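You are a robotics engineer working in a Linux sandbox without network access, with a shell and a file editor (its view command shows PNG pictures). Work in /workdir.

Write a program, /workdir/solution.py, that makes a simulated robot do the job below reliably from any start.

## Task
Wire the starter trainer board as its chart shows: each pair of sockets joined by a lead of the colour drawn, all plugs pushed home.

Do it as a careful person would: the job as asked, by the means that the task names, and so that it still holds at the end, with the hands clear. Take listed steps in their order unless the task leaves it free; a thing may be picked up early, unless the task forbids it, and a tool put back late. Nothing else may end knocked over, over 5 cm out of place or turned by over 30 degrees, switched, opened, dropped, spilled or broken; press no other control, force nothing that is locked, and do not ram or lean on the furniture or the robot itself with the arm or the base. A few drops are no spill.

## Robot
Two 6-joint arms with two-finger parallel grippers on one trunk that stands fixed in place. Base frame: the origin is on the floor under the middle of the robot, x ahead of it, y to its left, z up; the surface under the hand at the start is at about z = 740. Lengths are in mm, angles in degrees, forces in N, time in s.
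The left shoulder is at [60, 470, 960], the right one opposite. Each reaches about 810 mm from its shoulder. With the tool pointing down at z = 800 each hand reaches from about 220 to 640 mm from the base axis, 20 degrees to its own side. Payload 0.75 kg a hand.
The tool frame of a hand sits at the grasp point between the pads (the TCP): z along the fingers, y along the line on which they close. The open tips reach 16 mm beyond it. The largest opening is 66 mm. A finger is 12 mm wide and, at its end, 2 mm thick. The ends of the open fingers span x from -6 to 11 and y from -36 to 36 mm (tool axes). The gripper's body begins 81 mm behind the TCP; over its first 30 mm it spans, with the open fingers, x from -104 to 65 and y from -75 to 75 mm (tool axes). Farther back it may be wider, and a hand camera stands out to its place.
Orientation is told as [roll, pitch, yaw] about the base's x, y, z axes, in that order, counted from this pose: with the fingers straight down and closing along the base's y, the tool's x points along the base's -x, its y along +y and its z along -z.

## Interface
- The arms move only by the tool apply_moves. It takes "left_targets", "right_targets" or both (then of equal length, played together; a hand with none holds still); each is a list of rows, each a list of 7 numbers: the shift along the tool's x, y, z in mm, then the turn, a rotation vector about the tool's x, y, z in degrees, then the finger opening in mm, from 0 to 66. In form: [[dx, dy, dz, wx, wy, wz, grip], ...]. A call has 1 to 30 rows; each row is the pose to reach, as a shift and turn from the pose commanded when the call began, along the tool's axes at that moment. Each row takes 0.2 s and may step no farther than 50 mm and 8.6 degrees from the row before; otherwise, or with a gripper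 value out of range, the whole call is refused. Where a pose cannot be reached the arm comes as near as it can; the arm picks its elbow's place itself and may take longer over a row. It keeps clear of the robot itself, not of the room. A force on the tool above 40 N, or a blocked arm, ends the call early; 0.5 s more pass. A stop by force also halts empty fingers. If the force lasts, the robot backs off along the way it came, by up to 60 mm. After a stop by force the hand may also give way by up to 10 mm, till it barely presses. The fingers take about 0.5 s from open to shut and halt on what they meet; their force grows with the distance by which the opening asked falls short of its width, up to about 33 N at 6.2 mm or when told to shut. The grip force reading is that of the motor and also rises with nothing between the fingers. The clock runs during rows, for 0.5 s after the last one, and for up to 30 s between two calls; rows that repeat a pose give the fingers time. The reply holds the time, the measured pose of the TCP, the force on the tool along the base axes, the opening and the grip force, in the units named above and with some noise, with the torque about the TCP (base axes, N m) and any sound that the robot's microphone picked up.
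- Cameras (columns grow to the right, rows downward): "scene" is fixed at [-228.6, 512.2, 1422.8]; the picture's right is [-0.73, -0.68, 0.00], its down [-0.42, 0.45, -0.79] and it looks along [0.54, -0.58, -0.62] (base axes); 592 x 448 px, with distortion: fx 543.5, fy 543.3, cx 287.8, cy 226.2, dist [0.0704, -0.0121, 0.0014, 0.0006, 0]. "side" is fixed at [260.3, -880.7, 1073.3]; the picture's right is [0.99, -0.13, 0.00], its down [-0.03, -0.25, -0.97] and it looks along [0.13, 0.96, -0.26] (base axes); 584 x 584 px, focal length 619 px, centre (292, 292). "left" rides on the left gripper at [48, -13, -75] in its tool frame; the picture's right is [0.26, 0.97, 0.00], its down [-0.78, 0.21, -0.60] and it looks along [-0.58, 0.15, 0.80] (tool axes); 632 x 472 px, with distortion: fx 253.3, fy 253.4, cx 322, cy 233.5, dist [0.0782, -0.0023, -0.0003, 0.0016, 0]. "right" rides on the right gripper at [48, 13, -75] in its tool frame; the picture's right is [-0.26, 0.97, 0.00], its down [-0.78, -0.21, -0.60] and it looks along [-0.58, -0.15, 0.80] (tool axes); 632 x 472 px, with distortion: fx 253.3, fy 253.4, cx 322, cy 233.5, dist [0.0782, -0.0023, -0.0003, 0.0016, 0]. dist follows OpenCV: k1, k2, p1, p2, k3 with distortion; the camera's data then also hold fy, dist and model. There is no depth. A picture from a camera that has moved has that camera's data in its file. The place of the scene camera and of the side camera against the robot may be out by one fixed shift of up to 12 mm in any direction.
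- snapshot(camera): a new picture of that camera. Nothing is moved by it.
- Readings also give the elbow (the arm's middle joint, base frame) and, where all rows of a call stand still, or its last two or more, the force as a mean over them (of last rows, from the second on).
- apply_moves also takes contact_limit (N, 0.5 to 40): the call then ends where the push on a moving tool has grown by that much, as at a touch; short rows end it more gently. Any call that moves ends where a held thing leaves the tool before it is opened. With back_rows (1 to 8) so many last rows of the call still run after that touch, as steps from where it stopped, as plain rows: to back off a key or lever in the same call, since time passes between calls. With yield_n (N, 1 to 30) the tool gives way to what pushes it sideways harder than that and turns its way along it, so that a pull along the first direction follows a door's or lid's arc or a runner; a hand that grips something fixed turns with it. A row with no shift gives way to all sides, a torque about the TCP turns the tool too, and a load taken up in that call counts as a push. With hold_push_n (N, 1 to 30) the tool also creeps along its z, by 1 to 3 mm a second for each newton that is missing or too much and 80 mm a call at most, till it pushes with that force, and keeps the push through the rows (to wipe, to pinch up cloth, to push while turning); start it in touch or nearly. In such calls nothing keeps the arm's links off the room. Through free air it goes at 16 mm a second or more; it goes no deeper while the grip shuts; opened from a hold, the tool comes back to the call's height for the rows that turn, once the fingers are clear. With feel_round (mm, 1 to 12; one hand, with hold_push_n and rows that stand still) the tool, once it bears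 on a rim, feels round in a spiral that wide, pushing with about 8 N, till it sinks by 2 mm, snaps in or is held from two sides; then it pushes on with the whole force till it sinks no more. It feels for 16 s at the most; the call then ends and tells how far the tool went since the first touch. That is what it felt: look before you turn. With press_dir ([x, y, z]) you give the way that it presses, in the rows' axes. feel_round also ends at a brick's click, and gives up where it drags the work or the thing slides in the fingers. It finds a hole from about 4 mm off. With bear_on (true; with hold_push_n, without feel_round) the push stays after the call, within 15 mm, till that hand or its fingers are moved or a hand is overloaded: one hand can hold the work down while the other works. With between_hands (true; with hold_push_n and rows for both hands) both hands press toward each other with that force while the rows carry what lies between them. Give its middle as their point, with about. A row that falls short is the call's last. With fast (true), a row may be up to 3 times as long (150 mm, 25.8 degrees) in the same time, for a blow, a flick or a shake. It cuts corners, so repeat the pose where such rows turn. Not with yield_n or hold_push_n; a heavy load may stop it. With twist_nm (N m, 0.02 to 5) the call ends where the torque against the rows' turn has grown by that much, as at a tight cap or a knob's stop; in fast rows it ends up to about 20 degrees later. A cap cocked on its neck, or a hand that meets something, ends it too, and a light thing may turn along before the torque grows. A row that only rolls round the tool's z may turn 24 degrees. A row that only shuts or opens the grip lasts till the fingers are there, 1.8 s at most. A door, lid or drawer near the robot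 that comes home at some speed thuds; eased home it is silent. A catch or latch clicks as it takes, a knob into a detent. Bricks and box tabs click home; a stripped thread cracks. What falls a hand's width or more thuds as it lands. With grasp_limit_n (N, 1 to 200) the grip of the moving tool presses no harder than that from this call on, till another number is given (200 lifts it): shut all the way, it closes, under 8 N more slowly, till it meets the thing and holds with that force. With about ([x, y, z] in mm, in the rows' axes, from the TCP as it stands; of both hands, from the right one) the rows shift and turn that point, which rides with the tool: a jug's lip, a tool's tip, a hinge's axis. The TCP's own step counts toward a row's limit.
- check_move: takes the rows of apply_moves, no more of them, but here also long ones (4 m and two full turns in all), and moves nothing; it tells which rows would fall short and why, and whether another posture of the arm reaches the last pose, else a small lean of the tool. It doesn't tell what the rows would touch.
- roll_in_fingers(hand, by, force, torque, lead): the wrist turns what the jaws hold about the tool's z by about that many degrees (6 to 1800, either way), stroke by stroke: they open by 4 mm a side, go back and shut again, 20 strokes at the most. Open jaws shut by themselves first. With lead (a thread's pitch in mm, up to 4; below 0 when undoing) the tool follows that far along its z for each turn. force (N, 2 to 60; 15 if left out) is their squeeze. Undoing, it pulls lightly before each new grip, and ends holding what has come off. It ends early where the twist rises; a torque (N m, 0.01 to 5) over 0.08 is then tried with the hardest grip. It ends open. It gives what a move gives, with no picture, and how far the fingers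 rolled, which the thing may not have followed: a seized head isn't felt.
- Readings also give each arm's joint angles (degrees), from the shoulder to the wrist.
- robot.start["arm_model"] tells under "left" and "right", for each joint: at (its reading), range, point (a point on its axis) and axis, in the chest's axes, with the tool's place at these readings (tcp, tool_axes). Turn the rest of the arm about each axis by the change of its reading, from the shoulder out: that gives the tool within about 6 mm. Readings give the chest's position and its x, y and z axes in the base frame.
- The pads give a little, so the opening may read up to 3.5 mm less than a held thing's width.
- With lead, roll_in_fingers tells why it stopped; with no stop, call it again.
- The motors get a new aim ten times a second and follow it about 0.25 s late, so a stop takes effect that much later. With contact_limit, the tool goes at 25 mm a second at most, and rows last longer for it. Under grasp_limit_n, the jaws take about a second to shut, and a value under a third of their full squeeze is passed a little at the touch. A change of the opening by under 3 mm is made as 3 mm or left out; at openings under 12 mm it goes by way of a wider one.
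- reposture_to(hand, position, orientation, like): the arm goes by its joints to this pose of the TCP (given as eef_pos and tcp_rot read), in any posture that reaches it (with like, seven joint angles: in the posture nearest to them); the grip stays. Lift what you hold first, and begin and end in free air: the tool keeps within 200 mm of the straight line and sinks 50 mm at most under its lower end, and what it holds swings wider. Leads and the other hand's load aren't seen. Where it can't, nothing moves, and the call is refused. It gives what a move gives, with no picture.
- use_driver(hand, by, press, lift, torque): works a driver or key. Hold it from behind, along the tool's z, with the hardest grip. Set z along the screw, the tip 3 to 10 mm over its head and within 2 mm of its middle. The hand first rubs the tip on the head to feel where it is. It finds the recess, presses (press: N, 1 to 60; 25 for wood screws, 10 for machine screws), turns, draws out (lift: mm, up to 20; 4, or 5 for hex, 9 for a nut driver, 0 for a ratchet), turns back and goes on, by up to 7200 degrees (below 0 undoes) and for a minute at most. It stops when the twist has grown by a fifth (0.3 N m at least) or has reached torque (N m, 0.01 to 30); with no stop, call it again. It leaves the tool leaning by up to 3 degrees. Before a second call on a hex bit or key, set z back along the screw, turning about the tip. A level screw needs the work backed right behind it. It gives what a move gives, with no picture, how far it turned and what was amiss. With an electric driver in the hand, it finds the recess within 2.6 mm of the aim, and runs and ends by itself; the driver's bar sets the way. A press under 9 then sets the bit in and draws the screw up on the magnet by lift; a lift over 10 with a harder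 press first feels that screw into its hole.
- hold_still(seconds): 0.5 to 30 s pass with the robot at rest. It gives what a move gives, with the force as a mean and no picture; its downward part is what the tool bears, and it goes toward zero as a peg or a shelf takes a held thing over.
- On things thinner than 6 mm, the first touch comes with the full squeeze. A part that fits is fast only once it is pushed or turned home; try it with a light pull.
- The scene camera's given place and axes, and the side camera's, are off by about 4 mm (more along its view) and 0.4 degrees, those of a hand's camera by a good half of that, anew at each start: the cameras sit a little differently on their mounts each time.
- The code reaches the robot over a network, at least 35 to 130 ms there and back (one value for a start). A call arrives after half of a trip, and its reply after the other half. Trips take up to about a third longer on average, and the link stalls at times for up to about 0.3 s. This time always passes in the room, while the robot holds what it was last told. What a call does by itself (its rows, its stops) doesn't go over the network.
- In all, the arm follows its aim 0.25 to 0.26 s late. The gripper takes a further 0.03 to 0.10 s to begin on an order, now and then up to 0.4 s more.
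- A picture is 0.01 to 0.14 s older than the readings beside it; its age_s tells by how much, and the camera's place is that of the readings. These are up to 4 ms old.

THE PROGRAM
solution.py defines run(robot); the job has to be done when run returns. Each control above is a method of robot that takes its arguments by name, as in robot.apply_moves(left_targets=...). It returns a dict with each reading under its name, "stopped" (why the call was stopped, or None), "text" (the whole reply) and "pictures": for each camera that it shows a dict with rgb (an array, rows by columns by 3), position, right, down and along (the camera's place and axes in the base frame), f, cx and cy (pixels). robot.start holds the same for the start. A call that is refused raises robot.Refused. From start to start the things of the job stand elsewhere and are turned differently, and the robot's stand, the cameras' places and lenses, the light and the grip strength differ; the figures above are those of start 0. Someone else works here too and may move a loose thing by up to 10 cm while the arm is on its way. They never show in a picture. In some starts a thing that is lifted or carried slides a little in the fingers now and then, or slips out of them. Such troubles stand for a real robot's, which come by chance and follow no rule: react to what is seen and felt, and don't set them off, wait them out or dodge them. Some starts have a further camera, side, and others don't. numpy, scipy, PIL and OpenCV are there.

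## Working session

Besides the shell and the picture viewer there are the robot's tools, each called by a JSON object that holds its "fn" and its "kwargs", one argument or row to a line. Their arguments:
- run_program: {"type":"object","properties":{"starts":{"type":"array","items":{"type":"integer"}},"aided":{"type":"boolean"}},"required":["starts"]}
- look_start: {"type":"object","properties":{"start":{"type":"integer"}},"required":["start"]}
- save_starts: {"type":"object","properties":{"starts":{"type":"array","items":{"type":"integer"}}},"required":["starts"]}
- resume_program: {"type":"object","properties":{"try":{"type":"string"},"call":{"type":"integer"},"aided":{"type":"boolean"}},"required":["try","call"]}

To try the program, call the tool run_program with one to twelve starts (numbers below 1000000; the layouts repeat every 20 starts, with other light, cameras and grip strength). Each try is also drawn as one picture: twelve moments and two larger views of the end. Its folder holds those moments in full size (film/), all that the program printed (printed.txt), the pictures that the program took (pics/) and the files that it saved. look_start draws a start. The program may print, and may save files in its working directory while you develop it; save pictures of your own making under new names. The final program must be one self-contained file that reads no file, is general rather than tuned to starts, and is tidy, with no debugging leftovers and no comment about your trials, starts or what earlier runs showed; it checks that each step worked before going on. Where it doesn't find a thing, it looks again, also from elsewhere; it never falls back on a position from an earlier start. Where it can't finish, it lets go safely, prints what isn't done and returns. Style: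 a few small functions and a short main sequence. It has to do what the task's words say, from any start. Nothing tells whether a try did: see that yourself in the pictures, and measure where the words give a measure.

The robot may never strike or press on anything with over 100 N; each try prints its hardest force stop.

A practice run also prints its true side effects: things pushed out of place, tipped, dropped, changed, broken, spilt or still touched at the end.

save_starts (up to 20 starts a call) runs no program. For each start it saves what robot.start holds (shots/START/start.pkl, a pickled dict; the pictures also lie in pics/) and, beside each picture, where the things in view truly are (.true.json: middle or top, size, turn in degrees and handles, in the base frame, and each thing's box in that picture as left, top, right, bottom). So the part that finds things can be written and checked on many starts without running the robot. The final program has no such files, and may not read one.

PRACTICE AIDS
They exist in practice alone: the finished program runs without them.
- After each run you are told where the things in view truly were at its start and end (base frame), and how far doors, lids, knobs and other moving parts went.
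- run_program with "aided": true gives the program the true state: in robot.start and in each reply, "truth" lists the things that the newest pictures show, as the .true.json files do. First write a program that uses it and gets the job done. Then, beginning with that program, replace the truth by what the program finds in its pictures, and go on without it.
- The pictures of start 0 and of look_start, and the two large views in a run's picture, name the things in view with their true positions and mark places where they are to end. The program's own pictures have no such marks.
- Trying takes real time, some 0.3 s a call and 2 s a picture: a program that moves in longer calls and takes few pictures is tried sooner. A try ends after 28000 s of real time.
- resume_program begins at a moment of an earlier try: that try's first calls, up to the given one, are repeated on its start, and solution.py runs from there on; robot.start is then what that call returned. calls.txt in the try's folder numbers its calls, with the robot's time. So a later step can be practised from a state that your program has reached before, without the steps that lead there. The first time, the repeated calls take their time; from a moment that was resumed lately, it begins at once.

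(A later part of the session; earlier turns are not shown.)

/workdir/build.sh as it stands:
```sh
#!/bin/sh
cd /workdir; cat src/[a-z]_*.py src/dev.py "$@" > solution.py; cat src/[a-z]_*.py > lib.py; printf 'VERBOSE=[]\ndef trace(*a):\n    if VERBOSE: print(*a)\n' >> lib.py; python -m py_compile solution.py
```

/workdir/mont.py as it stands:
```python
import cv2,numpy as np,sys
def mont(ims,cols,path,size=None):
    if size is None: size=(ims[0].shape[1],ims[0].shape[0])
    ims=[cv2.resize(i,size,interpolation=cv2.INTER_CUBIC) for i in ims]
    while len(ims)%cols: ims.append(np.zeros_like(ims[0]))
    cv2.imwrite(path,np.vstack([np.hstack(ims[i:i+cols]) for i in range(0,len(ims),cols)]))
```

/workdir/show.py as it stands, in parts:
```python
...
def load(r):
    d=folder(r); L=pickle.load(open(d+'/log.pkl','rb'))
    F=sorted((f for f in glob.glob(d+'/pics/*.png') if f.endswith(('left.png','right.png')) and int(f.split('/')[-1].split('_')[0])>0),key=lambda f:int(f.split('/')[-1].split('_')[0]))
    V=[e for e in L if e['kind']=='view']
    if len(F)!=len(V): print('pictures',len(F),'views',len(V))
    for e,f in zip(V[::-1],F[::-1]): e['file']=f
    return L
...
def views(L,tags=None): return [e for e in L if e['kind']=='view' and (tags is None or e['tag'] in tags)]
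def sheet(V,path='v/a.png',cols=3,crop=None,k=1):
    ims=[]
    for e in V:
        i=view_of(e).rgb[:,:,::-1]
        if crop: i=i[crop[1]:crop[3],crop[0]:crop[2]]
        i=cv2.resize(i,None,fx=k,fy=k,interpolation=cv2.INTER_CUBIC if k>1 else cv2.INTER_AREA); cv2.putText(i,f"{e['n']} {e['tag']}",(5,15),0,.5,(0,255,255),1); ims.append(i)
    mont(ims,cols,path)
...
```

```bash
cd /workdir && cat src/e_steps.py; echo ------; cat src/dev.py; echo -----; cat src/x5.py
```

```text
# ---------------------------------------------------------------- the steps

def grasps(arm, plug, socket, way):
    """Azimuths of the hand at the rack and at the socket that bring the cord round to that way, the easiest first."""
    boots = np.array([arm.unwound(azimuth_of(plug.boot)), arm.unwound(way)])
    offsets = np.array([-120, -90, -60, -45, 45, 60, 90, 120]) * arm.sign
    margin = np.array([-10, 0, -3])
    for offset in sorted(offsets, key=lambda o: np.abs(boots + o - 110 * arm.sign).max() + abs(abs(o) - 75) / 2):
        here, there = (overhead(plug.top), boots[0] + offset, LEAN), (overhead(socket), boots[1] + offset, LEAN)
        down = [(socket + UP * BODY + margin, hand_axes(there[1] + twist, LEAN)) for twist in (TWIST, -TWIST)]
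        if arm.reaches(*route(arm.stance, here), (plug.top + margin, hand_axes(*here[1:])), *route(here, here), *route(here, there), *down):
            trace('offset', offset * arm.sign)
            yield here[1], there[1]


def take(arm, plug, socket, way, attempt):
    """Grips the plug in its rack. Gives it as seen, and the hand's azimuths here and at the socket."""
    azimuth = (110 + 25 * attempt) * arm.sign
    arm.go(overhead(plug.top) - heading(azimuth) * 25, azimuth, -10, grip=24)
    view = arm.look()
    seen = locate(view, plug, plug.foot)
    seen.boot = find_boot(view, seen)
    choices = list(islice(grasps(arm, seen, socket, way), attempt + 1))
    if not choices:
        raise Trouble('no grasp is in reach')
    here, there = choices[attempt % len(choices)]
    R = hand_axes(here, LEAN)
    arm.go(overhead(seen.top), here, LEAN, (seen.top + seen.axis * 30, swing(UP, seen.axis) @ R))
    seen = locate(arm.look(), seen, plug.foot)
    arm.settle((seen.top, swing(UP, seen.axis) @ R), 1)
    arm.set_grip(0)
    trace('closed', arm.width, arm.pose[0] - seen.top)
    if not arm.holds:
        raise Trouble('the fingers missed the plug')
    return seen, here, there


def in_fingers(arm, plug):
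    """The plug just gripped, in the tool's frame."""
    held = plug.relative(*arm.pose)
    return replace(held, top=held.top * [1, 0, 1], axis=unit(held.axis * [1, 0, 1]))


def pull_out(arm, plug):
    """Draws the plug out and a little toward its cord, which frees a cord that is hooked round the rack."""
    p, R = arm.pose
    arm.move((p + plug.axis * (PIN + 2), R), (p + plug.axis * (PIN + 14) + plug.boot * 22, R), speed=7)
    trace('pulled', 0, arm.pose[0] - p, arm.reply[arm.side + '_force'])


def upright(held, R):
    """The tool axes nearest to R in which the held plug is upright."""
    return swing(R @ held.axis, UP) @ R


def sinks(arm, held, at, R, mouth):
    """Lowers the pin onto the mouth of a hole; whether it goes in under a light push and under a firmer one."""
    p, R_now = arm.pose
    arm.move((overhead(p, at[2] - 2), R_now), speed=4)
    arm.move((overhead(p, at[2] - 3), R_now), push=8)
    trace('hop', 0, 'ring', 0, 'pushed', held.moved(*arm.pose).tip - mouth)
    if held.moved(*arm.pose).tip[2] > mouth[2] - 3.5:
        return False
    arm.move(*[(overhead(at, arm.pose[0][2] - 1.5), R)] * 2, push=12)
    trace('push', 't12', arm.pose[0] - at, arm.reply[arm.side + '_force'], arm.reply[arm.side + '_gripper_force'], arm.snapped)
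    return held.moved(*arm.pose).tip[2] < mouth[2] - 6


def enter(arm, held, R, hole):
    """Sets the pin into the hole, looking before each try. Gives the tool's pose with the tip at the hole's mouth."""
    for attempt in range(8):
        view = arm.look()
        if not arm.holds:
            raise Trouble('the plug slipped out')
        held = refit_held(arm, view, held)
        mouth = next(iter(find_socket(view, hole)), hole)
        trace('ring', mouth - hole)
        R = upright(held, R)
        at = mouth - R @ held.tip + heading(137 * attempt) * (1.5 if attempt > 1 else 0)
        arm.settle((at + UP * 4, R), .6, held.tip)
        arm.snapped = False
        if sinks(arm, held, at, R, mouth) or arm.snapped:
            return at, R
        arm.fly((at + UP * 12, R), speed=6)
    raise Trouble('the pin does not go in')


def set_in(arm, held, azimuth, hole):
    """Carries the held plug to the hole and sets its pin in. A second try goes higher, to free a cord that has caught."""
    R = upright(held, hand_axes(azimuth, LEAN))
    hover = hole + UP * 15 - R @ held.tip
    for height in (CARRY_Z, CARRY_Z + 70):
        try:
            if arm.pose[0][2] < height - 20:
                arm.rise(height)
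            arm.go(overhead(hole, height), azimuth, LEAN, (hover, R))
            if length(arm.pose[0] - hover) > 20:
                raise Trouble('the cord holds the hand back')
            return enter(arm, held, R, hole)
        except Trouble as trouble:
            trace('TROUBLE', 'set_in', trouble)
            if not arm.holds or height > CARRY_Z:
                raise


def push_home(arm, at, R, socket):
    """Pushes ever harder till the plug snaps in, then once more. Twisting keeps the pin from binding."""
    def shove(push):
        p, turns = overhead(at, arm.pose[0][2] - 1.5), [turn(UP * twist) for twist in (0, TWIST, -TWIST, 0)]
        with suppress(Trouble):
            arm.move(*[(socket + W @ (p - socket), W @ R) for W in turns], push=push)
        trace('push', 't%d' % push, arm.pose[0] - at, arm.reply[arm.side + '_force'], arm.reply[arm.side + '_gripper_force'], arm.snapped)
    for push in (16, 18, 20, 23, 26):
        if arm.snapped:
            break
        shove(push)
        if length((arm.pose[0] - at)[:2]) > 6 and not arm.snapped:
            raise Trouble('the pin slid off the socket')
    if arm.snapped:
        shove(push)
    return arm.snapped


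def press_top(arm, plug, azimuth):
    """Presses with shut fingertips on a plug that stands in its socket, till it snaps in, then once more."""
    def shove(push):
        arm.move((overhead(at, arm.pose[0][2] - 1.5), R), push=push)
        trace('press', push, arm.pose[0] - at, arm.reply[arm.side + '_force'], arm.snapped)
    R = hand_axes(azimuth, 0)
    arm.go(overhead(plug.top), azimuth, 0, (plug.top + UP * 22 - R @ NIB, R), grip=0)
    at = locate(arm.look(), plug, plug.foot).top - R @ NIB
    arm.settle((at + UP * 9, R), .8, NIB)
    arm.move((at + UP * 2, R), speed=4)
    arm.snapped = False
    for push in (6, 6, 12, 16, 20, 24, 28, 31):
        shove(push)
        if arm.snapped:
            return shove(np.clip(push, 20, 24))
        if arm.pose[0][2] < at[2] - 14:
            raise Trouble('the fingertips slid off the plug')


def press_home(bench, plug):
    """Has the nearer arm press a plug home that the fingers could not push in."""
    arm = bench.use(bench.arms[int(plug.top[1] > 0)])
    arm.snapped = False
    for azimuth in (130, 100, 70):
        with suppress(Trouble):
            press_top(arm, plug, azimuth * arm.sign)
        arm.rise(CARRY_Z)
        if arm.snapped:
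            return
    raise Trouble('the plug does not snap home')


def connect(bench, arm, plug, end):
    """Brings the plug from its rack into the socket. If that fails it goes back, to be taken another way."""
    socket, way = bench.sockets[end], CORD_WAYS[end] + bench.board[2]
    for attempt in range(4):
        held = None
        try:
            seen, here, there = take(bench.use(arm), plug, socket, way, attempt)
            held = in_fingers(arm, seen)
            pull_out(arm, seen)
            at, R = set_in(arm, held, there, socket)
            snapped = push_home(arm, at, R, socket)
            break
        except Trouble as trouble:
            trace('TROUBLE', 'connect', trouble)
            if held and arm.holds:
                set_in(arm, held, here, plug.foot)
            arm.let_go()
    else:
        raise Trouble('the plug cannot be brought to its socket')
    trace('SNAP' if snapped else 'NO SNAP')
    arm.let_go()
    if not snapped:
        press_home(bench, replace(plug, top=socket + UP * (BODY + 2)))


def unseen(bench, moves):
    """The sockets in which no plug of the right colour is seen to stand."""
    views = [bench.use(arm).look_from(*stance, grip=0) for arm in bench.arms[::-1] for stance in CHECKING]
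    tops = bench.sockets + UP * BODY
    trace('check', [round(presence(views, plug.colour, tops[[end]])[0], 2) for _, plug, end in moves])
    return [end for _, plug, end in moves if presence(views, plug.colour, tops[[end]]) < .2]


def wire(bench):
    leads = find_kit(bench)
    moves = plan(read_chart(bench), leads)
    for arm, plug, end in moves:
        trace('====', NAMES[end], arm.side, plug.colour)
        try:
            connect(bench, arm, plug, end)
        except Trouble as trouble:
            print(f'Not done: the {plug.colour} plug for socket {NAMES[end]}; {trouble}.')
            bench.busy.let_go()
    for end in unseen(bench, moves):
        print(f'Not done: no plug is seen in socket {NAMES[end]}.')


def run(robot):
    bench = Bench(robot)
    try:
        wire(bench)
        bench.busy.park()
    except (Trouble, robot.Refused) as trouble:
        print(f'Not done: {trouble}.')
        with suppress(Trouble, robot.Refused):
            bench.busy.let_go()
            bench.busy.park()
------

# ======== development only
import pickle, sys, time
np.set_printoptions(precision=2, suppress=True, linewidth=250)
LOG = []
class Spy:
    def __init__(self, robot):
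        self.__dict__.update(robot=robot, n=0, t=0., start=robot.start, Refused=robot.Refused)
    def __getattr__(self, name):
        f = getattr(self.robot, name)
        def call(**k):
            r = f(**k)
            self.n += 1
            if r.get('truth') and name == 'snapshot':
                LOG.append(dict(kind='truth', n=self.n, things=r['truth']))
            self.t = r.get('time_s', self.t)
            extra = [l for l in r['text'].split('\n') if not l.startswith(('left_', 'right_', 'chest', 'time')) and "joints allow" not in l and "stops so far" not in l and not l.startswith('truth')]
            if name not in ('snapshot', 'check_move') and extra and extra != ['heard: snap'] and name != 'reposture_to':
                trace('!!', name, str(extra)[:300])
            if name == 'check_move' and 'fall short' in r['text']:
                trace('check', r['text'][:160])
            return r
        return call
SPY, TRACE = None, open('trace.txt', 'w')
def trace(*a):
    print(f'[{SPY.n} {SPY.t:.0f}s]', *a, file=TRACE, flush=True)
    if a[0] in ('TROUBLE', 'NO SNAP'):
        print(SPY.n, str(a)[:90])
    LOG.append(dict(kind='trace', n=SPY.n, args=[x for x in a if isinstance(x, (str, float, int, np.ndarray))]))
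_look, _play, _run = Arm.look, Arm.play, run
def look(self):
    v = _look(self)
    LOG.append(dict(kind='view', n=SPY.n, t=SPY.t, tag=sys._getframe(1 + (sys._getframe(1).f_code.co_name == 'look_from')).f_code.co_name, side=self.side, pose=self.pose, width=self.width,
                    view={k: getattr(v, k) for k in ('pos', 'R', 'K', 'dist', 'q')}, errors=self.errors.copy()))
    return v
def play(self, aims, **k):
    q0 = self.q
    try:
        _play(self, aims, **k)
    finally:
        LOG.append(dict(kind='move', n=SPY.n, side=self.side, aims=np.array(aims), q0=q0, q=self.q, pose=self.pose, force=self.reply[self.side + '_force'], width=self.width, tag=sys._getframe(2).f_code.co_name))
Arm.look, Arm.play = look, play
_connect = connect
def connect(bench, arm, plug, end):
    try:
        _connect(bench, arm, plug, end)
    finally:
        if end % 2 and not bench.busy.holds:
            bench.busy.look_from([330, 40, 1000], 180, -15)
def run(robot):
    global SPY
    SPY = Spy(robot)
    t0 = time.time()
    try:
        _run(SPY)
    finally:
        import resource
        trace('real time', time.time() - t0, 'MB', resource.getrusage(resource.RUSAGE_SELF).ru_maxrss // 1024)
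        pickle.dump(LOG, open('log.pkl', 'wb'))
-----

_plan, _enter, FAILED, MODE = plan, enter, set(), []
def plan(pairs, leads):
    moves = _plan(pairs, leads)
    MODE.append(int(abs(SPY.start['left_eef_pos'][0]) * 10) % 3)
    trace('mode', MODE[0]); print('mode', MODE[0])
    keep = [('0B', 'A2'), ('1', '96', '0B', 'A2', '97', '+A'), ('4', 'A1', '0B', 'A2', 'X1', '98')][MODE[0]]
    return [m for m in moves if NAMES[m[2]] in keep]
def enter(arm, held, R, hole):
    key = tuple(hole.round())
    if MODE[0] and hole[2] > 770 and key not in FAILED and not (hole[0] > 350 and (abs(hole[1] - 64) < 9 or abs(hole[1] + 144) < 9)):
        FAILED.add(key)
        arm.rise(CARRY_Z + 70)
        raise Forced('forced')
    return _enter(arm, held, R, hole)
class Forced(Exception):
    pass
_set_in = set_in
def set_in(*a):
    try:
        return _set_in(*a)
    except Forced:
        raise Trouble('forced')
def unseen(bench, moves):
    return []
```

```bash
cd /workdir && ./build.sh src/x5.py && tail -30 solution.py | head -8 && ls runs | tail -5
```

```text
        _run(SPY)
    finally:
        import resource
        trace('real time', time.time() - t0, 'MB', resource.getrusage(resource.RUSAGE_SELF).ru_maxrss // 1024)
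        pickle.dump(LOG, open('log.pkl', 'wb'))

_plan, _enter, FAILED, MODE = plan, enter, set(), []
def plan(pairs, leads):
020_start407
020_start408
020_start409
020_start413
020_start419
```

{"fn": "run_program", "kwargs": {
  "starts": [314,316,406,302,303,305,307,309,311,313]
}}

```text
start 314: the program ran to its end; ended at 628 s after 450 calls; force stops 0; side effects: none; picture: runs/021_start314/film.png
truly, at the start (base frame, mm): red patch lead middle [237.0, 323.0, 750.0]; red banana plug middle [219.0, 220.0, 769.0], turned 180.0 degrees; red banana plug middle [255.0, 220.0, 769.0], turned 180.0 degrees; red patch lead middle [309.0, 323.0, 750.0]; red banana plug middle [291.0, 220.0, 769.0], turned 180.0 degrees; red banana plug middle [327.0, 220.0, 769.0], turned 180.0 degrees; blue patch lead middle [381.0, 323.0, 750.0]; blue banana plug middle [363.0, 220.0, 769.0], turned 180.0 degrees; blue banana plug middle [399.0, 220.0, 769.0], turned 180.0 degrees; green patch lead middle [453.0, 323.0, 750.0]; green banana plug middle [435.0, 220.0, 769.0], turned 180.0 degrees; green banana plug middle [471.0, 220.0, 769.0], turned 180.0 degrees; yellow patch lead middle [237.0, -323.0, 750.0]; yellow banana plug middle [219.0, -220.0, 769.0], turned 0.0 degrees; yellow banana plug middle [255.0, -220.0, 769.0], turned 0.0 degrees; yellow patch lead middle [309.0, -323.0, 750.0]
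truly, at the end (base frame, mm): red patch lead middle [237.0, 323.0, 750.0]; red banana plug middle [219.0, 220.0, 769.0], turned 180.0 degrees; red banana plug middle [255.0, 220.0, 769.0], turned 180.0 degrees; red patch lead middle [309.0, 323.0, 750.0]; red banana plug middle [291.0, 220.0, 769.0], turned -179.0 degrees; red banana plug middle [328.0, 220.0, 769.0], turned 179.0 degrees; blue patch lead middle [381.0, 323.0, 750.0]; blue banana plug middle [363.0, 220.0, 769.0], turned 180.0 degrees; blue banana plug middle [399.0, 220.0, 769.0], turned -179.0 degrees; green patch lead middle [375.0, 114.0, 779.0]; green banana plug middle [270.0, 95.0, 785.0], turned 112.0 degrees; green banana plug middle [374.0, -10.0, 785.0], turned 134.0 degrees; yellow patch lead middle [235.0, -323.0, 750.0]; yellow banana plug middle [218.0, -220.0, 769.0], turned -4.0 degrees; yellow banana plug middle [256.0, -220.0, 769.0], turned 1.0 degrees; yellow patch lead middle [292.0, -211.0, 771.0]
mode 2
55 ('TROUBLE', 'connect', Trouble('forced'))
109 ('TROUBLE', 'connect', Trouble('forced'))
266 ('TROUBLE', 'connect', Trouble('forced'))
316 ('TROUBLE', 'set_in', Trouble('the pin does not go in'))
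403 ('TROUBLE', 'connect', Trouble('forced'))

start 316: the program ran to its end; ended at 500 s after 349 calls; force stops 0; side effects: none; picture: runs/021_start316/film.png
truly, at the start (base frame, mm): red patch lead middle [237.0, 323.0, 750.0]; red banana plug middle [219.0, 220.0, 769.0], turned 180.0 degrees; red banana plug middle [255.0, 220.0, 769.0], turned 180.0 degrees; red patch lead middle [309.0, 323.0, 750.0]; red banana plug middle [291.0, 220.0, 769.0], turned 180.0 degrees; red banana plug middle [327.0, 220.0, 769.0], turned 180.0 degrees; blue patch lead middle [381.0, 323.0, 750.0]; blue banana plug middle [363.0, 220.0, 769.0], turned 180.0 degrees; blue banana plug middle [399.0, 220.0, 769.0], turned 180.0 degrees; green patch lead middle [453.0, 323.0, 750.0]; green banana plug middle [435.0, 220.0, 769.0], turned 180.0 degrees; green banana plug middle [471.0, 220.0, 769.0], turned 180.0 degrees; yellow patch lead middle [237.0, -323.0, 750.0]; yellow banana plug middle [219.0, -220.0, 769.0], turned 0.0 degrees; yellow banana plug middle [255.0, -220.0, 769.0], turned 0.0 degrees; yellow patch lead middle [309.0, -323.0, 750.0]
truly, at the end (base frame, mm): red patch lead middle [237.0, 323.0, 750.0]; red banana plug middle [219.0, 220.0, 769.0], turned 180.0 degrees; red banana plug middle [255.0, 220.0, 769.0], turned 180.0 degrees; red patch lead middle [309.0, 323.0, 750.0]; red banana plug middle [291.0, 220.0, 769.0], turned -179.0 degrees; red banana plug middle [328.0, 220.0, 769.0], turned 179.0 degrees; blue patch lead middle [381.0, 323.0, 750.0]; blue banana plug middle [363.0, 220.0, 769.0], turned 180.0 degrees; blue banana plug middle [399.0, 220.0, 769.0], turned -178.0 degrees; green patch lead middle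 [374.0, 115.0, 778.0]; green banana plug middle [270.0, 95.0, 785.0], turned 110.0 degrees; green banana plug middle [374.0, -10.0, 785.0], turned 132.0 degrees; yellow patch lead middle [235.0, -323.0, 750.0]; yellow banana plug middle [218.0, -220.0, 769.0], turned -4.0 degrees; yellow banana plug middle [256.0, -220.0, 769.0], turned 0.0 degrees; yellow patch lead middle [270.0, -241.0, 764.0]
mode 2
56 ('TROUBLE', 'connect', Trouble('forced'))
116 ('TROUBLE', 'connect', Trouble('forced'))
135 ('TROUBLE', 'connect', Trouble('the plug is not seen'))
146 ('TROUBLE', 'connect', Trouble('the plug is not seen'))
158 ('TROUBLE', 'connect', Trouble('the plug is not seen'))
Not done: the yellow plug for socket A1; the plug cannot be brought to its socket.
256 ('TROUBLE', 'connect', Trouble('forced'))
307 ('TROUBLE', 'connect', Trouble('forced'))

start 406: the program ran to its end; ended at 184 s after 100 calls; force stops 0; side effects: none; picture: runs/021_start406/film.png
truly, at the start (base frame, mm): red patch lead middle [237.0, 323.0, 750.0]; red banana plug middle [219.0, 220.0, 769.0], turned -180.0 degrees; red banana plug middle [255.0, 220.0, 769.0], turned 180.0 degrees; red patch lead middle [309.0, 323.0, 750.0]; red banana plug middle [291.0, 220.0, 769.0], turned -180.0 degrees; red banana plug middle [327.0, 220.0, 769.0], turned 180.0 degrees; blue patch lead middle [381.0, 323.0, 750.0]; blue banana plug middle [363.0, 220.0, 769.0], turned -180.0 degrees; blue banana plug middle [399.0, 220.0, 769.0], turned 180.0 degrees; green patch lead middle [453.0, 323.0, 750.0]; green banana plug middle [435.0, 220.0, 769.0], turned -180.0 degrees; green banana plug middle [471.0, 220.0, 769.0], turned 180.0 degrees; yellow patch lead middle [237.0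, -323.0, 750.0]; yellow banana plug middle [219.0, -220.0, 769.0], turned 0.0 degrees; yellow banana plug middle [255.0, -220.0, 769.0], turned 0.0 degrees; yellow patch lead middle [309.0, -323.0, 750.0]
truly, at the end (base frame, mm): red patch lead middle [237.0, 323.0, 750.0]; red banana plug middle [219.0, 220.0, 769.0], turned -180.0 degrees; red banana plug middle [255.0, 220.0, 769.0], turned 180.0 degrees; red patch lead middle [309.0, 323.0, 750.0]; red banana plug middle [291.0, 220.0, 769.0], turned -180.0 degrees; red banana plug middle [327.0, 220.0, 769.0], turned 180.0 degrees; blue patch lead middle [381.0, 323.0, 750.0]; blue banana plug middle [363.0, 220.0, 769.0], turned -180.0 degrees; blue banana plug middle [399.0, 220.0, 769.0], turned 180.0 degrees; green patch lead middle [453.0, 323.0, 750.0]; green banana plug middle [435.0, 220.0, 769.0], turned -180.0 degrees; green banana plug middle [471.0, 220.0, 769.0], turned 180.0 degrees; yellow patch lead middle [237.0, -323.0, 750.0]; yellow banana plug middle [219.0, -220.0, 769.0], turned 0.0 degrees; yellow banana plug middle [255.0, -220.0, 769.0], turned 0.0 degrees; yellow patch lead middle [309.0, -323.0, 750.0]
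mode 0

start 302: the program ran to its end; ended at 578 s after 422 calls; force stops 0; side effects: none; picture: runs/021_start302/film.png
truly, at the start (base frame, mm): red patch lead middle [237.0, 323.0, 750.0]; red banana plug middle [219.0, 220.0, 769.0], turned 180.0 degrees; red banana plug middle [255.0, 220.0, 769.0], turned 180.0 degrees; red patch lead middle [309.0, 323.0, 750.0]; red banana plug middle [291.0, 220.0, 769.0], turned 180.0 degrees; red banana plug middle [327.0, 220.0, 769.0], turned 180.0 degrees; blue patch lead middle [381.0, 323.0, 750.0]; blue banana plug middle [363.0, 220.0, 769.0], turned 180.0 degrees; blue banana plug middle [399.0, 220.0, 769.0], turned 180.0 degrees; green patch lead middle [453.0, 323.0, 750.0]; green banana plug middle [435.0, 220.0, 769.0], turned 180.0 degrees; green banana plug middle [471.0, 220.0, 769.0], turned 180.0 degrees; yellow patch lead middle [237.0, -323.0, 750.0]; yellow banana plug middle [219.0, -220.0, 769.0], turned 0.0 degrees; yellow banana plug middle [255.0, -220.0, 769.0], turned 0.0 degrees; yellow patch lead middle [309.0, -323.0, 750.0]
truly, at the end (base frame, mm): red patch lead middle [237.0, 323.0, 750.0]; red banana plug middle [219.0, 220.0, 769.0], turned 180.0 degrees; red banana plug middle [255.0, 220.0, 769.0], turned 180.0 degrees; red patch lead middle [309.0, 323.0, 750.0]; red banana plug middle [291.0, 220.0, 769.0], turned -179.0 degrees; red banana plug middle [328.0, 220.0, 769.0], turned 180.0 degrees; blue patch lead middle [381.0, 323.0, 750.0]; blue banana plug middle [363.0, 220.0, 769.0], turned 180.0 degrees; blue banana plug middle [399.0, 220.0, 769.0], turned -178.0 degrees; green patch lead middle [374.0, 117.0, 778.0]; green banana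 plug middle [270.0, 95.0, 785.0], turned 112.0 degrees; green banana plug middle [374.0, -10.0, 785.0], turned 134.0 degrees; yellow patch lead middle [236.0, -323.0, 750.0]; yellow banana plug middle [218.0, -220.0, 769.0], turned -4.0 degrees; yellow banana plug middle [256.0, -220.0, 769.0], turned 2.0 degrees; yellow patch lead middle [292.0, -212.0, 770.0]
mode 2
58 ('TROUBLE', 'connect', Trouble('forced'))
111 ('TROUBLE', 'connect', Trouble('forced'))
248 ('TROUBLE', 'connect', Trouble('forced'))
365 ('TROUBLE', 'connect', Trouble('forced'))

start 303: the program ran to its end; ended at 680 s after 516 calls; force stops 0; side effects: none; picture: runs/021_start303/film.png
truly, at the start (base frame, mm): red patch lead middle [237.0, 323.0, 750.0]; red banana plug middle [219.0, 220.0, 769.0], turned -180.0 degrees; red banana plug middle [255.0, 220.0, 769.0], turned 180.0 degrees; red patch lead middle [309.0, 323.0, 750.0]; red banana plug middle [291.0, 220.0, 769.0], turned -180.0 degrees; red banana plug middle [327.0, 220.0, 769.0], turned 180.0 degrees; blue patch lead middle [381.0, 323.0, 750.0]; blue banana plug middle [363.0, 220.0, 769.0], turned -180.0 degrees; blue banana plug middle [399.0, 220.0, 769.0], turned 180.0 degrees; green patch lead middle [453.0, 323.0, 750.0]; green banana plug middle [435.0, 220.0, 769.0], turned -180.0 degrees; green banana plug middle [471.0, 220.0, 769.0], turned 180.0 degrees; yellow patch lead middle [237.0, -323.0, 750.0]; yellow banana plug middle [219.0, -220.0, 769.0], turned 0.0 degrees; yellow banana plug middle [255.0, -220.0, 769.0], turned 0.0 degrees; yellow patch lead middle [309.0, -323.0, 750.0]
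truly, at the end (base frame, mm): red patch lead middle [283.0, 107.0, 766.0]; red banana plug middle [374.0, 18.0, 785.0], turned -99.0 degrees; red banana plug middle [374.0, 148.0, 785.0], turned -126.0 degrees; red patch lead middle [309.0, 323.0, 750.0]; red banana plug middle [291.0, 220.0, 769.0], turned -180.0 degrees; red banana plug middle [327.0, 220.0, 769.0], turned 180.0 degrees; blue patch lead middle [381.0, 323.0, 750.0]; blue banana plug middle [363.0, 220.0, 769.0], turned -180.0 degrees; blue banana plug middle [399.0, 220.0, 769.0], turned 180.0 degrees; green patch lead middle [453.0, 323.0, 750.0]; green banana plug middle [435.0, 220.0, 769.0], turned -180.0 degrees; green banana plug middle [471.0, 220.0, 769.0], turned 180.0 degrees; yellow patch lead middle [278.0, -127.0, 764.0]; yellow banana plug middle [270.0, -15.0, 785.0], turned -18.0 degrees; yellow banana plug middle [374.0, -66.0, 785.0], turned -60.0 degrees; yellow patch lead middle [309.0, -323.0, 750.0]
mode 1
60 ('TROUBLE', 'connect', Trouble('forced'))
123 ('TROUBLE', 'set_in', Trouble('the pin does not go in'))
218 ('TROUBLE', 'connect', Trouble('forced'))
391 ('TROUBLE', 'connect', Trouble('forced'))
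441 ('TROUBLE', 'connect', Trouble('forced'))

start 305: the program ran to its end; ended at 184 s after 109 calls; force stops 0; side effects: none; picture: runs/021_start305/film.png
truly, at the start (base frame, mm): red patch lead middle [237.0, 323.0, 750.0]; red banana plug middle [219.0, 220.0, 769.0], turned 180.0 degrees; red banana plug middle [255.0, 220.0, 769.0], turned 180.0 degrees; red patch lead middle [309.0, 323.0, 750.0]; red banana plug middle [291.0, 220.0, 769.0], turned 180.0 degrees; red banana plug middle [327.0, 220.0, 769.0], turned 180.0 degrees; blue patch lead middle [381.0, 323.0, 750.0]; blue banana plug middle [363.0, 220.0, 769.0], turned 180.0 degrees; blue banana plug middle [399.0, 220.0, 769.0], turned 180.0 degrees; green patch lead middle [453.0, 323.0, 750.0]; green banana plug middle [435.0, 220.0, 769.0], turned 180.0 degrees; green banana plug middle [471.0, 220.0, 769.0], turned 180.0 degrees; yellow patch lead middle [237.0, -323.0, 750.0]; yellow banana plug middle [219.0, -220.0, 769.0], turned 0.0 degrees; yellow banana plug middle [255.0, -220.0, 769.0], turned 0.0 degrees; yellow patch lead middle [309.0, -323.0, 750.0]
truly, at the end (base frame, mm): red patch lead middle [237.0, 323.0, 750.0]; red banana plug middle [219.0, 220.0, 769.0], turned 180.0 degrees; red banana plug middle [255.0, 220.0, 769.0], turned 180.0 degrees; red patch lead middle [309.0, 323.0, 750.0]; red banana plug middle [291.0, 220.0, 769.0], turned 180.0 degrees; red banana plug middle [327.0, 220.0, 769.0], turned 180.0 degrees; blue patch lead middle [381.0, 323.0, 750.0]; blue banana plug middle [363.0, 220.0, 769.0], turned 180.0 degrees; blue banana plug middle [399.0, 220.0, 769.0], turned 180.0 degrees; green patch lead middle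 [453.0, 323.0, 750.0]; green banana plug middle [435.0, 220.0, 769.0], turned 180.0 degrees; green banana plug middle [471.0, 220.0, 769.0], turned 180.0 degrees; yellow patch lead middle [237.0, -323.0, 750.0]; yellow banana plug middle [219.0, -220.0, 769.0], turned 0.0 degrees; yellow banana plug middle [255.0, -220.0, 769.0], turned 0.0 degrees; yellow patch lead middle [309.0, -323.0, 750.0]
mode 0

start 307: the program ran to its end; ended at 623 s after 441 calls; force stops 0; side effects: none; picture: runs/021_start307/film.png
truly, at the start (base frame, mm): red patch lead middle [237.0, 323.0, 750.0]; red banana plug middle [219.0, 220.0, 769.0], turned 180.0 degrees; red banana plug middle [255.0, 220.0, 769.0], turned 180.0 degrees; red patch lead middle [309.0, 323.0, 750.0]; red banana plug middle [291.0, 220.0, 769.0], turned 180.0 degrees; red banana plug middle [327.0, 220.0, 769.0], turned 180.0 degrees; blue patch lead middle [381.0, 323.0, 750.0]; blue banana plug middle [363.0, 220.0, 769.0], turned 180.0 degrees; blue banana plug middle [399.0, 220.0, 769.0], turned 180.0 degrees; green patch lead middle [453.0, 323.0, 750.0]; green banana plug middle [435.0, 220.0, 769.0], turned 180.0 degrees; green banana plug middle [471.0, 220.0, 769.0], turned 180.0 degrees; yellow patch lead middle [237.0, -323.0, 750.0]; yellow banana plug middle [219.0, -220.0, 769.0], turned 0.0 degrees; yellow banana plug middle [255.0, -220.0, 769.0], turned 0.0 degrees; yellow patch lead middle [309.0, -323.0, 750.0]
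truly, at the end (base frame, mm): red patch lead middle [281.0, 112.0, 766.0]; red banana plug middle [374.0, 18.0, 785.0], turned -104.0 degrees; red banana plug middle [374.0, 148.0, 785.0], turned -125.0 degrees; red patch lead middle [309.0, 323.0, 750.0]; red banana plug middle [291.0, 220.0, 769.0], turned 180.0 degrees; red banana plug middle [327.0, 220.0, 769.0], turned 180.0 degrees; blue patch lead middle [381.0, 323.0, 750.0]; blue banana plug middle [363.0, 220.0, 769.0], turned 180.0 degrees; blue banana plug middle [399.0, 220.0, 769.0], turned 180.0 degrees; green patch lead middle [453.0, 323.0, 750.0]; green banana plug middle [435.0, 220.0, 769.0], turned 180.0 degrees; green banana plug middle [471.0, 220.0, 769.0], turned 180.0 degrees; yellow patch lead middle [276.0, -128.0, 763.0]; yellow banana plug middle [270.0, -15.0, 785.0], turned -19.0 degrees; yellow banana plug middle [374.0, -66.0, 785.0], turned -35.0 degrees; yellow patch lead middle [309.0, -323.0, 750.0]
mode 1
63 ('TROUBLE', 'connect', Trouble('forced'))
115 ('TROUBLE', 'connect', Trouble('forced'))
191 ('TROUBLE', 'set_in', Trouble('the pin does not go in'))
346 ('TROUBLE', 'connect', Trouble('forced'))
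399 ('TROUBLE', 'connect', Trouble('forced'))

start 309: the program ran to its end; ended at 496 s after 333 calls; force stops 0; side effects: none; picture: runs/021_start309/film.png
truly, at the start (base frame, mm): red patch lead middle [237.0, 323.0, 750.0]; red banana plug middle [219.0, 220.0, 769.0], turned 180.0 degrees; red banana plug middle [255.0, 220.0, 769.0], turned 180.0 degrees; red patch lead middle [309.0, 323.0, 750.0]; red banana plug middle [291.0, 220.0, 769.0], turned 180.0 degrees; red banana plug middle [327.0, 220.0, 769.0], turned 180.0 degrees; blue patch lead middle [381.0, 323.0, 750.0]; blue banana plug middle [363.0, 220.0, 769.0], turned 180.0 degrees; blue banana plug middle [399.0, 220.0, 769.0], turned 180.0 degrees; green patch lead middle [453.0, 323.0, 750.0]; green banana plug middle [435.0, 220.0, 769.0], turned 180.0 degrees; green banana plug middle [471.0, 220.0, 769.0], turned 180.0 degrees; yellow patch lead middle [237.0, -323.0, 750.0]; yellow banana plug middle [219.0, -220.0, 769.0], turned 0.0 degrees; yellow banana plug middle [255.0, -220.0, 769.0], turned 0.0 degrees; yellow patch lead middle [309.0, -323.0, 750.0]
truly, at the end (base frame, mm): red patch lead middle [284.0, 106.0, 765.0]; red banana plug middle [374.0, 18.0, 785.0], turned -77.0 degrees; red banana plug middle [374.0, 148.0, 785.0], turned -126.0 degrees; red patch lead middle [309.0, 323.0, 750.0]; red banana plug middle [291.0, 220.0, 769.0], turned 180.0 degrees; red banana plug middle [327.0, 220.0, 769.0], turned 180.0 degrees; blue patch lead middle [381.0, 323.0, 750.0]; blue banana plug middle [363.0, 220.0, 769.0], turned 180.0 degrees; blue banana plug middle [399.0, 220.0, 769.0], turned 180.0 degrees; green patch lead middle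 [453.0, 323.0, 750.0]; green banana plug middle [435.0, 220.0, 769.0], turned 180.0 degrees; green banana plug middle [471.0, 220.0, 769.0], turned 180.0 degrees; yellow patch lead middle [278.0, -127.0, 764.0]; yellow banana plug middle [270.0, -15.0, 785.0], turned -18.0 degrees; yellow banana plug middle [374.0, -66.0, 785.0], turned -61.0 degrees; yellow patch lead middle [309.0, -323.0, 750.0]
mode 1
59 ('TROUBLE', 'connect', Trouble('forced'))
114 ('TROUBLE', 'connect', Trouble('forced'))
228 ('TROUBLE', 'connect', Trouble('forced'))
294 ('TROUBLE', 'connect', Trouble('forced'))

start 311: the program ran to its end; ended at 581 s after 418 calls; force stops 0; side effects: tr yellow lead is still touched; picture: runs/021_start311/film.png
truly, at the start (base frame, mm): red patch lead middle [237.0, 323.0, 750.0]; red banana plug middle [219.0, 220.0, 769.0], turned 180.0 degrees; red banana plug middle [255.0, 220.0, 769.0], turned 180.0 degrees; red patch lead middle [309.0, 323.0, 750.0]; red banana plug middle [291.0, 220.0, 769.0], turned 180.0 degrees; red banana plug middle [327.0, 220.0, 769.0], turned 180.0 degrees; blue patch lead middle [381.0, 323.0, 750.0]; blue banana plug middle [363.0, 220.0, 769.0], turned 180.0 degrees; blue banana plug middle [399.0, 220.0, 769.0], turned 180.0 degrees; green patch lead middle [453.0, 323.0, 750.0]; green banana plug middle [435.0, 220.0, 769.0], turned 180.0 degrees; green banana plug middle [471.0, 220.0, 769.0], turned 180.0 degrees; yellow patch lead middle [237.0, -323.0, 750.0]; yellow banana plug middle [219.0, -220.0, 769.0], turned 0.0 degrees; yellow banana plug middle [255.0, -220.0, 769.0], turned 0.0 degrees; yellow patch lead middle [309.0, -323.0, 750.0]
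truly, at the end (base frame, mm): red patch lead middle [283.0, 103.0, 766.0]; red banana plug middle [374.0, 18.0, 785.0], turned -80.0 degrees; red banana plug middle [374.0, 148.0, 785.0], turned -128.0 degrees; red patch lead middle [309.0, 323.0, 750.0]; red banana plug middle [291.0, 220.0, 769.0], turned 180.0 degrees; red banana plug middle [327.0, 220.0, 769.0], turned 180.0 degrees; blue patch lead middle [381.0, 323.0, 750.0]; blue banana plug middle [363.0, 220.0, 769.0], turned 180.0 degrees; blue banana plug middle [399.0, 220.0, 769.0], turned 180.0 degrees; green patch lead middle [453.0, 323.0, 750.0]; green banana plug middle [435.0, 220.0, 769.0], turned 180.0 degrees; green banana plug middle [471.0, 220.0, 769.0], turned 180.0 degrees; yellow patch lead middle [216.0, -167.0, 780.0]; yellow banana plug middle [270.0, -15.0, 785.0], turned -21.0 degrees; yellow banana plug middle [284.0, -280.0, 753.0], turned -110.0 degrees; yellow patch lead middle [310.0, -323.0, 750.0]
mode 1
59 ('TROUBLE', 'connect', Trouble('forced'))
166 ('TROUBLE', 'connect', Trouble('forced'))
186 ('TROUBLE', 'connect', Trouble('the plug is not seen'))
192 ('TROUBLE', 'connect', Trouble('the plug is not seen'))
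198 ('TROUBLE', 'connect', Trouble('the plug is not seen'))
Not done: the yellow plug for socket 96; the plug cannot be brought to its socket.
277 ('TROUBLE', 'connect', Trouble('forced'))
297 ('TROUBLE', 'connect', Trouble('no grasp is in reach'))
309 ('TROUBLE', 'connect', Trouble('no grasp is in reach'))
357 ('TROUBLE', 'connect', Trouble('forced'))

start 313: the program ran to its end; ended at 519 s after 342 calls; force stops 0; side effects: none; picture: runs/021_start313/film.png
truly, at the start (base frame, mm): red patch lead middle [237.0, 323.0, 750.0]; red banana plug middle [219.0, 220.0, 769.0], turned -180.0 degrees; red banana plug middle [255.0, 220.0, 769.0], turned 180.0 degrees; red patch lead middle [309.0, 323.0, 750.0]; red banana plug middle [291.0, 220.0, 769.0], turned -180.0 degrees; red banana plug middle [327.0, 220.0, 769.0], turned 180.0 degrees; blue patch lead middle [381.0, 323.0, 750.0]; blue banana plug middle [363.0, 220.0, 769.0], turned -180.0 degrees; blue banana plug middle [399.0, 220.0, 769.0], turned 180.0 degrees; green patch lead middle [453.0, 323.0, 750.0]; green banana plug middle [435.0, 220.0, 769.0], turned -180.0 degrees; green banana plug middle [471.0, 220.0, 769.0], turned 180.0 degrees; yellow patch lead middle [237.0, -323.0, 750.0]; yellow banana plug middle [219.0, -220.0, 769.0], turned 0.0 degrees; yellow banana plug middle [255.0, -220.0, 769.0], turned 0.0 degrees; yellow patch lead middle [309.0, -323.0, 750.0]
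truly, at the end (base frame, mm): red patch lead middle [237.0, 323.0, 750.0]; red banana plug middle [219.0, 220.0, 769.0], turned -180.0 degrees; red banana plug middle [255.0, 220.0, 769.0], turned 180.0 degrees; red patch lead middle [309.0, 323.0, 750.0]; red banana plug middle [291.0, 220.0, 769.0], turned -180.0 degrees; red banana plug middle [327.0, 220.0, 769.0], turned 179.0 degrees; blue patch lead middle [381.0, 323.0, 750.0]; blue banana plug middle [363.0, 220.0, 769.0], turned -180.0 degrees; blue banana plug middle [399.0, 220.0, 769.0], turned -179.0 degrees; green patch lead middle [375.0, 113.0, 778.0]; green banana plug middle [270.0, 95.0, 785.0], turned 110.0 degrees; green banana plug middle [374.0, -10.0, 785.0], turned 132.0 degrees; yellow patch lead middle [235.0, -323.0, 750.0]; yellow banana plug middle [218.0, -220.0, 769.0], turned -5.0 degrees; yellow banana plug middle [256.0, -220.0, 769.0], turned 2.0 degrees; yellow patch lead middle [292.0, -211.0, 771.0]
mode 2
57 ('TROUBLE', 'connect', Trouble('forced'))
114 ('TROUBLE', 'connect', Trouble('forced'))
232 ('TROUBLE', 'connect', Trouble('forced'))
293 ('TROUBLE', 'connect', Trouble('forced'))
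```

```bash
cd /workdir && ls runs | grep ^021 && for s in 314 316 406 302 303 305 307 309 311 313; do echo "== $s"; awk '/==== (A2|0B)/{p=1;print;next} /====/{p=0} p && /pulled|TROUBLE|SNAP|!!/' runs/021_start$s/trace.txt | cut -c1-170; done
```

```text
021_start302
021_start303
021_start305
021_start307
021_start309
021_start311
021_start313
021_start314
021_start316
021_start406
== 314
[193 276s] ==== 0B right blue
[202 289s] pulled 0 [ -4.85 -20.31  28.07] [8.9, 5.7, -6.2]
[217 312s] SNAP
[221 317s] ==== A2 right blue
[231 331s] pulled 0 [20.44 -8.53 25.85] [-9.7, -3.2, 0.9]
[241 348s] SNAP
== 316
[168 236s] ==== 0B right blue
[178 250s] pulled 0 [ -2.72 -20.54  27.71] [10.5, 7.0, -6.2]
[208 288s] SNAP
[212 294s] ==== A2 right blue
[226 311s] pulled 0 [20.02 -9.11 25.16] [-11.5, -3.2, 1.4]
[237 331s] SNAP
== 406
[42 76s] ==== 0B right blue
[53 95s] pulled 0 [ -5.75 -20.9   27.08] [10.2, 6.9, -6.0]
[65 115s] SNAP
[69 121s] ==== A2 right blue
[78 137s] pulled 0 [ 7.95 18.46 30.78] [-9.5, -9.8, 1.1]
[91 166s] SNAP
== 302
[154 230s] ==== 0B right blue
[162 241s] pulled 0 [ -4.49 -20.46  27.93] [9.9, 6.0, -6.3]
[180 266s] SNAP
[184 272s] ==== A2 right blue
[193 284s] pulled 0 [21.99 -7.29 26.87] [-12.0, -4.4, 2.4]
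[226 326s] SNAP
== 303
[299 380s] ==== 0B right blue
[308 393s] pulled 0 [ -3.99 -21.25  26.86] [9.3, 6.2, -6.6]
[335 429s] SNAP
[339 434s] ==== A2 right blue
[353 451s] pulled 0 [21.46 -7.31 26.1 ] [-10.5, -4.0, 1.8]
[368 474s] SNAP
== 305
[42 72s] ==== 0B right blue
[54 91s] pulled 0 [ -6.11 -21.8   28.2 ] [7.7, 4.6, -5.9]
[69 115s] SNAP
[73 120s] ==== A2 right blue
[82 136s] pulled 0 [ 9.33 19.45 33.06] [-8.9, -8.0, 0.9]
[100 166s] SNAP
== 307
[273 360s] ==== 0B right blue
[283 374s] pulled 0 [ -4.86 -21.75  26.19] [9.2, 6.4, -6.5]
[294 393s] SNAP
[298 398s] ==== A2 right blue
[309 412s] pulled 0 [17.28 11.88 28.73] [-11.4, -5.3, 0.9]
[325 438s] SNAP
== 309
[158 236s] ==== 0B right blue
[166 247s] pulled 0 [ -5.15 -20.63  26.95] [9.1, 5.4, -5.3]
[181 271s] SNAP
[185 276s] ==== A2 right blue
[194 288s] pulled 0 [21.11 -8.58 27.21] [-11.2, -3.7, 0.8]
[207 308s] SNAP
== 311
[208 285s] ==== 0B right blue
[217 298s] pulled 0 [ -3.97 -20.69  27.43] [8.8, 6.1, -5.3]
[231 322s] SNAP
[235 327s] ==== A2 right blue
[244 340s] pulled 0 [16.77  8.58 29.84] [-9.3, -4.8, 1.8]
[254 358s] SNAP
== 313
[156 237s] ==== 0B right blue
[172 258s] pulled 0 [ -5.5  -19.47  27.84] [9.8, 6.0, -5.9]
[184 278s] SNAP
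[188 283s] ==== A2 right blue
[197 295s] pulled 0 [ 20.95 -11.41  26.56] [-9.6, -2.7, 1.4]
[211 322s] SNAP
```

```bash
cd /workdir && cat show.py; sed -n '/==== 96/,/==== 0B/p' runs/021_start311/trace.txt | cut -c1-190
```

```text
import pickle,sys,glob,json,numpy as np,cv2
from mont import mont
import lib
from lib import *
np.set_printoptions(precision=2, suppress=True, linewidth=200)
def folder(r): return sorted(glob.glob(f'/workdir/runs/{r:03d}_*' if isinstance(r,int) else f'/workdir/runs/{r.split("_")[0].zfill(3)}_start{r.split("_")[1]}'))[0]
def load(r):
    d=folder(r); L=pickle.load(open(d+'/log.pkl','rb'))
    F=sorted((f for f in glob.glob(d+'/pics/*.png') if f.endswith(('left.png','right.png')) and int(f.split('/')[-1].split('_')[0])>0),key=lambda f:int(f.split('/')[-1].split('_')[0]))
    V=[e for e in L if e['kind']=='view']
    if len(F)!=len(V): print('pictures',len(F),'views',len(V))
    for e,f in zip(V[::-1],F[::-1]): e['file']=f
    return L
def view_of(e):
    v=View.__new__(View); v.__dict__.update(e['view']); v.maps={}; v.white=np.ones(3)
    v.rgb=cv2.imread(e['file'])[:,:,::-1].copy(); return v
def views(L,tags=None): return [e for e in L if e['kind']=='view' and (tags is None or e['tag'] in tags)]
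def sheet(V,path='v/a.png',cols=3,crop=None,k=1):
    ims=[]
    for e in V:
        i=view_of(e).rgb[:,:,::-1]
        if crop: i=i[crop[1]:crop[3],crop[0]:crop[2]]
        i=cv2.resize(i,None,fx=k,fy=k,interpolation=cv2.INTER_CUBIC if k>1 else cv2.INTER_AREA); cv2.putText(i,f"{e['n']} {e['tag']}",(5,15),0,.5,(0,255,255),1); ims.append(i)
    mont(ims,cols,path)
def pics(r,ns,path='v/a.png',cols=3,size=(632,472)):
    ims=[]
    for n in ns:
        for f in (sorted(glob.glob(f"{folder(r)}/pics/{n:03d}_*.png")) if isinstance(n,int) else sorted(glob.glob(f"{folder(r)}/pics/*_{n}.png"))):
            i=cv2.resize(cv2.imread(f),size,interpolation=cv2.INTER_AREA); cv2.putText(i,f.split('/')[-1][:-4],(5,15),0,.5,(0,255,255),1); ims.append(i)
    mont(ims,cols,path)

def at(L,ns): return [e for n in ns for e in L if e['kind']=='view' and e['n']==n]
def hand_crops(W,path='v/a.png',cols=8,k=2.3):
    ims=[]
    for e in W:
        v=view_of(e); i=v.rgb[:,:,::-1]; x,y=v.pixels(e['pose'][0]).astype(int)
        i=cv2.resize(i[y-100:y+40,x-50:x+50],None,fx=k,fy=k,interpolation=cv2.INTER_CUBIC); cv2.putText(i,str(e['n']),(5,15),0,.5,(0,255,255),1); ims.append(i)
    mont(ims,cols,path)
def whites(L):
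    return {s: white_of(view_of(next(e for e in L if e['kind']=='view' and e['side']==s))) for s in {e['side'] for e in L if e['kind']=='view'}}
def draw(v,plugs,centre,half=(50,70),k=3,colour=None,text=''):
    x,y=v.pixels(centre).astype(int); x0,y0=x-half[0],y-half[1]
    src=v.rgb[:,:,::-1] if colour is None else cv2.cvtColor((likeness(v,colour)*255).astype(np.uint8),cv2.COLOR_GRAY2BGR)
    im=cv2.warpAffine(np.ascontiguousarray(src),np.array([[k,0,-k*x0],[0,k,-k*y0]],float),(int(2*half[0]*k),int(2*half[1]*k)),flags=cv2.INTER_CUBIC)
    if colour is None: im=np.clip(im*1.4,0,255).astype(np.uint8)
    for p,c in zip(plugs,[(255,0,255),(0,255,0),(255,255,0)]*9):
        pts=np.vstack([q[0][0] for k,q in outline(p.top[None],p.axis[None],v.pos).items() if k!='glare'])
        side=unit(np.cross(p.axis,p.top-v.pos))
        pts=np.vstack([pts,p.tip]+[p.tip+p.axis*h+side*d for h in (3,7,11) for d in (-2,2)]+[p.top-p.axis*BOOT_AT+p.boot*r for r in (10,14,18)])
        for u in (v.pixels(pts)-[x0,y0])*k: cv2.circle(im,tuple(int(a) for a in u),1,c,-1)
    cv2.putText(im,text,(3,13),0,.45,(0,255,255),1)
    return im
[154 215s] ==== 96 right yellow
[156 219s] locate [ 258.09 -216.42  792.06] [-0.01  0.    1.  ] foot [2.28 2.65 0.06] boot -90 score 0.62
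[157 219s] offset -45
[159 221s] locate [ 258.24 -216.24  792.1 ] [0.02 0.07 1.  ] foot [1.53 0.78 0.17] boot -144 score 0.54
[161 224s] settle 1 [-0.26 -0.1  -0.77]
[162 226s] closed 10.7 [-0.05 -0.1  -1.07]
[163 228s] pulled 0 [-15.73  -9.72  32.25] [5.8, 6.2, -5.6]
[166 237s] TROUBLE connect forced
[168 240s] held 10.5 [-0.03 -0.13 -0.83] tip [11.14 -0.35 43.79] [-0.12 -0.35  0.3 ] score 0.45
[168 240s] ring [0. 0. 0.]
[177 249s] settle 7 [ 0.18 -0.73 -1.22]
[179 252s] hop 0 ring 0 pushed [ 0.23 -0.92 -5.98]
[180 253s] push t12 [  0.06  -1.22 -11.46] [6.1, 2.8, 7.1] 27.0 False
[186 260s] locate [ 254.64 -218.56  791.78] [-0.09  0.01  1.  ] foot [ 0.99  0.27 -0.11] boot -90 score 0.15
[186 260s] TROUBLE connect the plug is not seen
[192 267s] locate [ 255.07 -217.66  791.84] [-0.08  0.05  1.  ] foot [ 1.12 -0.08 -0.03] boot -90 score 0.13
[192 267s] TROUBLE connect the plug is not seen
[198 273s] locate [ 255.11 -216.85  791.8 ] [-0.05  0.07  1.  ] foot [ 0.47  0.02 -0.08] boot -90 score 0.15
[198 273s] TROUBLE connect the plug is not seen
[208 285s] ==== 0B right blue
```

```bash
cd /workdir && sed -n '/==== A1/,/==== 0B/p' runs/021_start316/trace.txt | cut -c1-190; python -c "
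from show import *
L=load('21_311'); A=[e for e in views(L) if 155<=e['n']<=192]
L=load('21_316'); B=[e for e in views(L) if 104<=e['n']<=146]
print([e['n'] for e in A],[e['n'] for e in B])
sheet(A[:5]+B[-4:],'v/a.png',3,k=.9)
"
```

```text
[105 156s] ==== A1 right yellow
[107 159s] locate [ 323.11 -220.51  792.06] [0. 0. 1.] foot [1.77 0.86 0.06] boot -90 score 0.65
[108 159s] offset -45
[110 162s] locate [ 323.2  -220.99  792.02] [0.03 0.02 1.  ] foot [0.94 0.03 0.04] boot -126 score 0.55
[111 164s] settle 0 [-0.32  0.41  0.37]
[112 165s] closed 10.4 [0.6  0.77 0.27]
[113 167s] pulled 0 [-13.28 -15.78  30.99] [8.6, 6.7, -5.0]
[116 175s] TROUBLE connect forced
[118 178s] held 10.4 [ 0.58 -0.07  0.07] tip [12.82  0.05 44.42] [ 0.09  0.05 -0.11] score 0.47
[118 178s] ring [0. 0. 0.]
[122 182s] settle 3 [ 0.31  0.16 -2.  ]
[124 184s] hop 0 ring 0 pushed [-0.16 -0.89 -5.68]
[125 185s] push t12 [ -0.07  -0.97 -10.37] [0.6, -0.8, 5.8] 32.6 False
[131 193s] locate [ 320.69 -221.96  791.93] [-0.08  0.03  1.  ] foot [ 1.93 -1.47  0.05] boot -90 score 0.35
[132 193s] offset -45
[133 193s] offset -60
[135 197s] locate [ 318.4  -223.41  791.76] [-0.1  -0.02  0.99] foot [ 0.1  -1.22 -0.09] boot -135 score 0.06
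[135 197s] TROUBLE connect the plug is not seen
[141 205s] locate [ 320.85 -221.43  791.94] [-0.07  0.05  1.  ] foot [ 1.6  -1.54  0.05] boot -90 score 0.34
[142 205s] offset -45
[143 205s] offset -60
[144 205s] offset -90
[146 211s] locate [ 318.99 -224.44  791.84] [-0.06 -0.05  1.  ] foot [-0.44 -1.51 -0.08] boot -135 score 0.08
[146 211s] TROUBLE connect the plug is not seen
[152 221s] locate [ 321.4  -221.04  791.92] [-0.04  0.07  1.  ] foot [ 1.49 -1.74  0.03] boot -90 score 0.36
[153 221s] offset -45
[154 221s] offset -60
[155 221s] offset -90
[156 221s] offset 45
[158 224s] locate [ 320.11 -219.68  791.81] [-0.07  0.12  0.99] foot [ 0.84 -1.68  0.09] boot -135 score 0.10
[158 224s] TROUBLE connect the plug is not seen
[168 236s] ==== 0B right blue
[156, 159, 168, 186, 192] [107, 110, 118, 131, 135, 141, 146]
```

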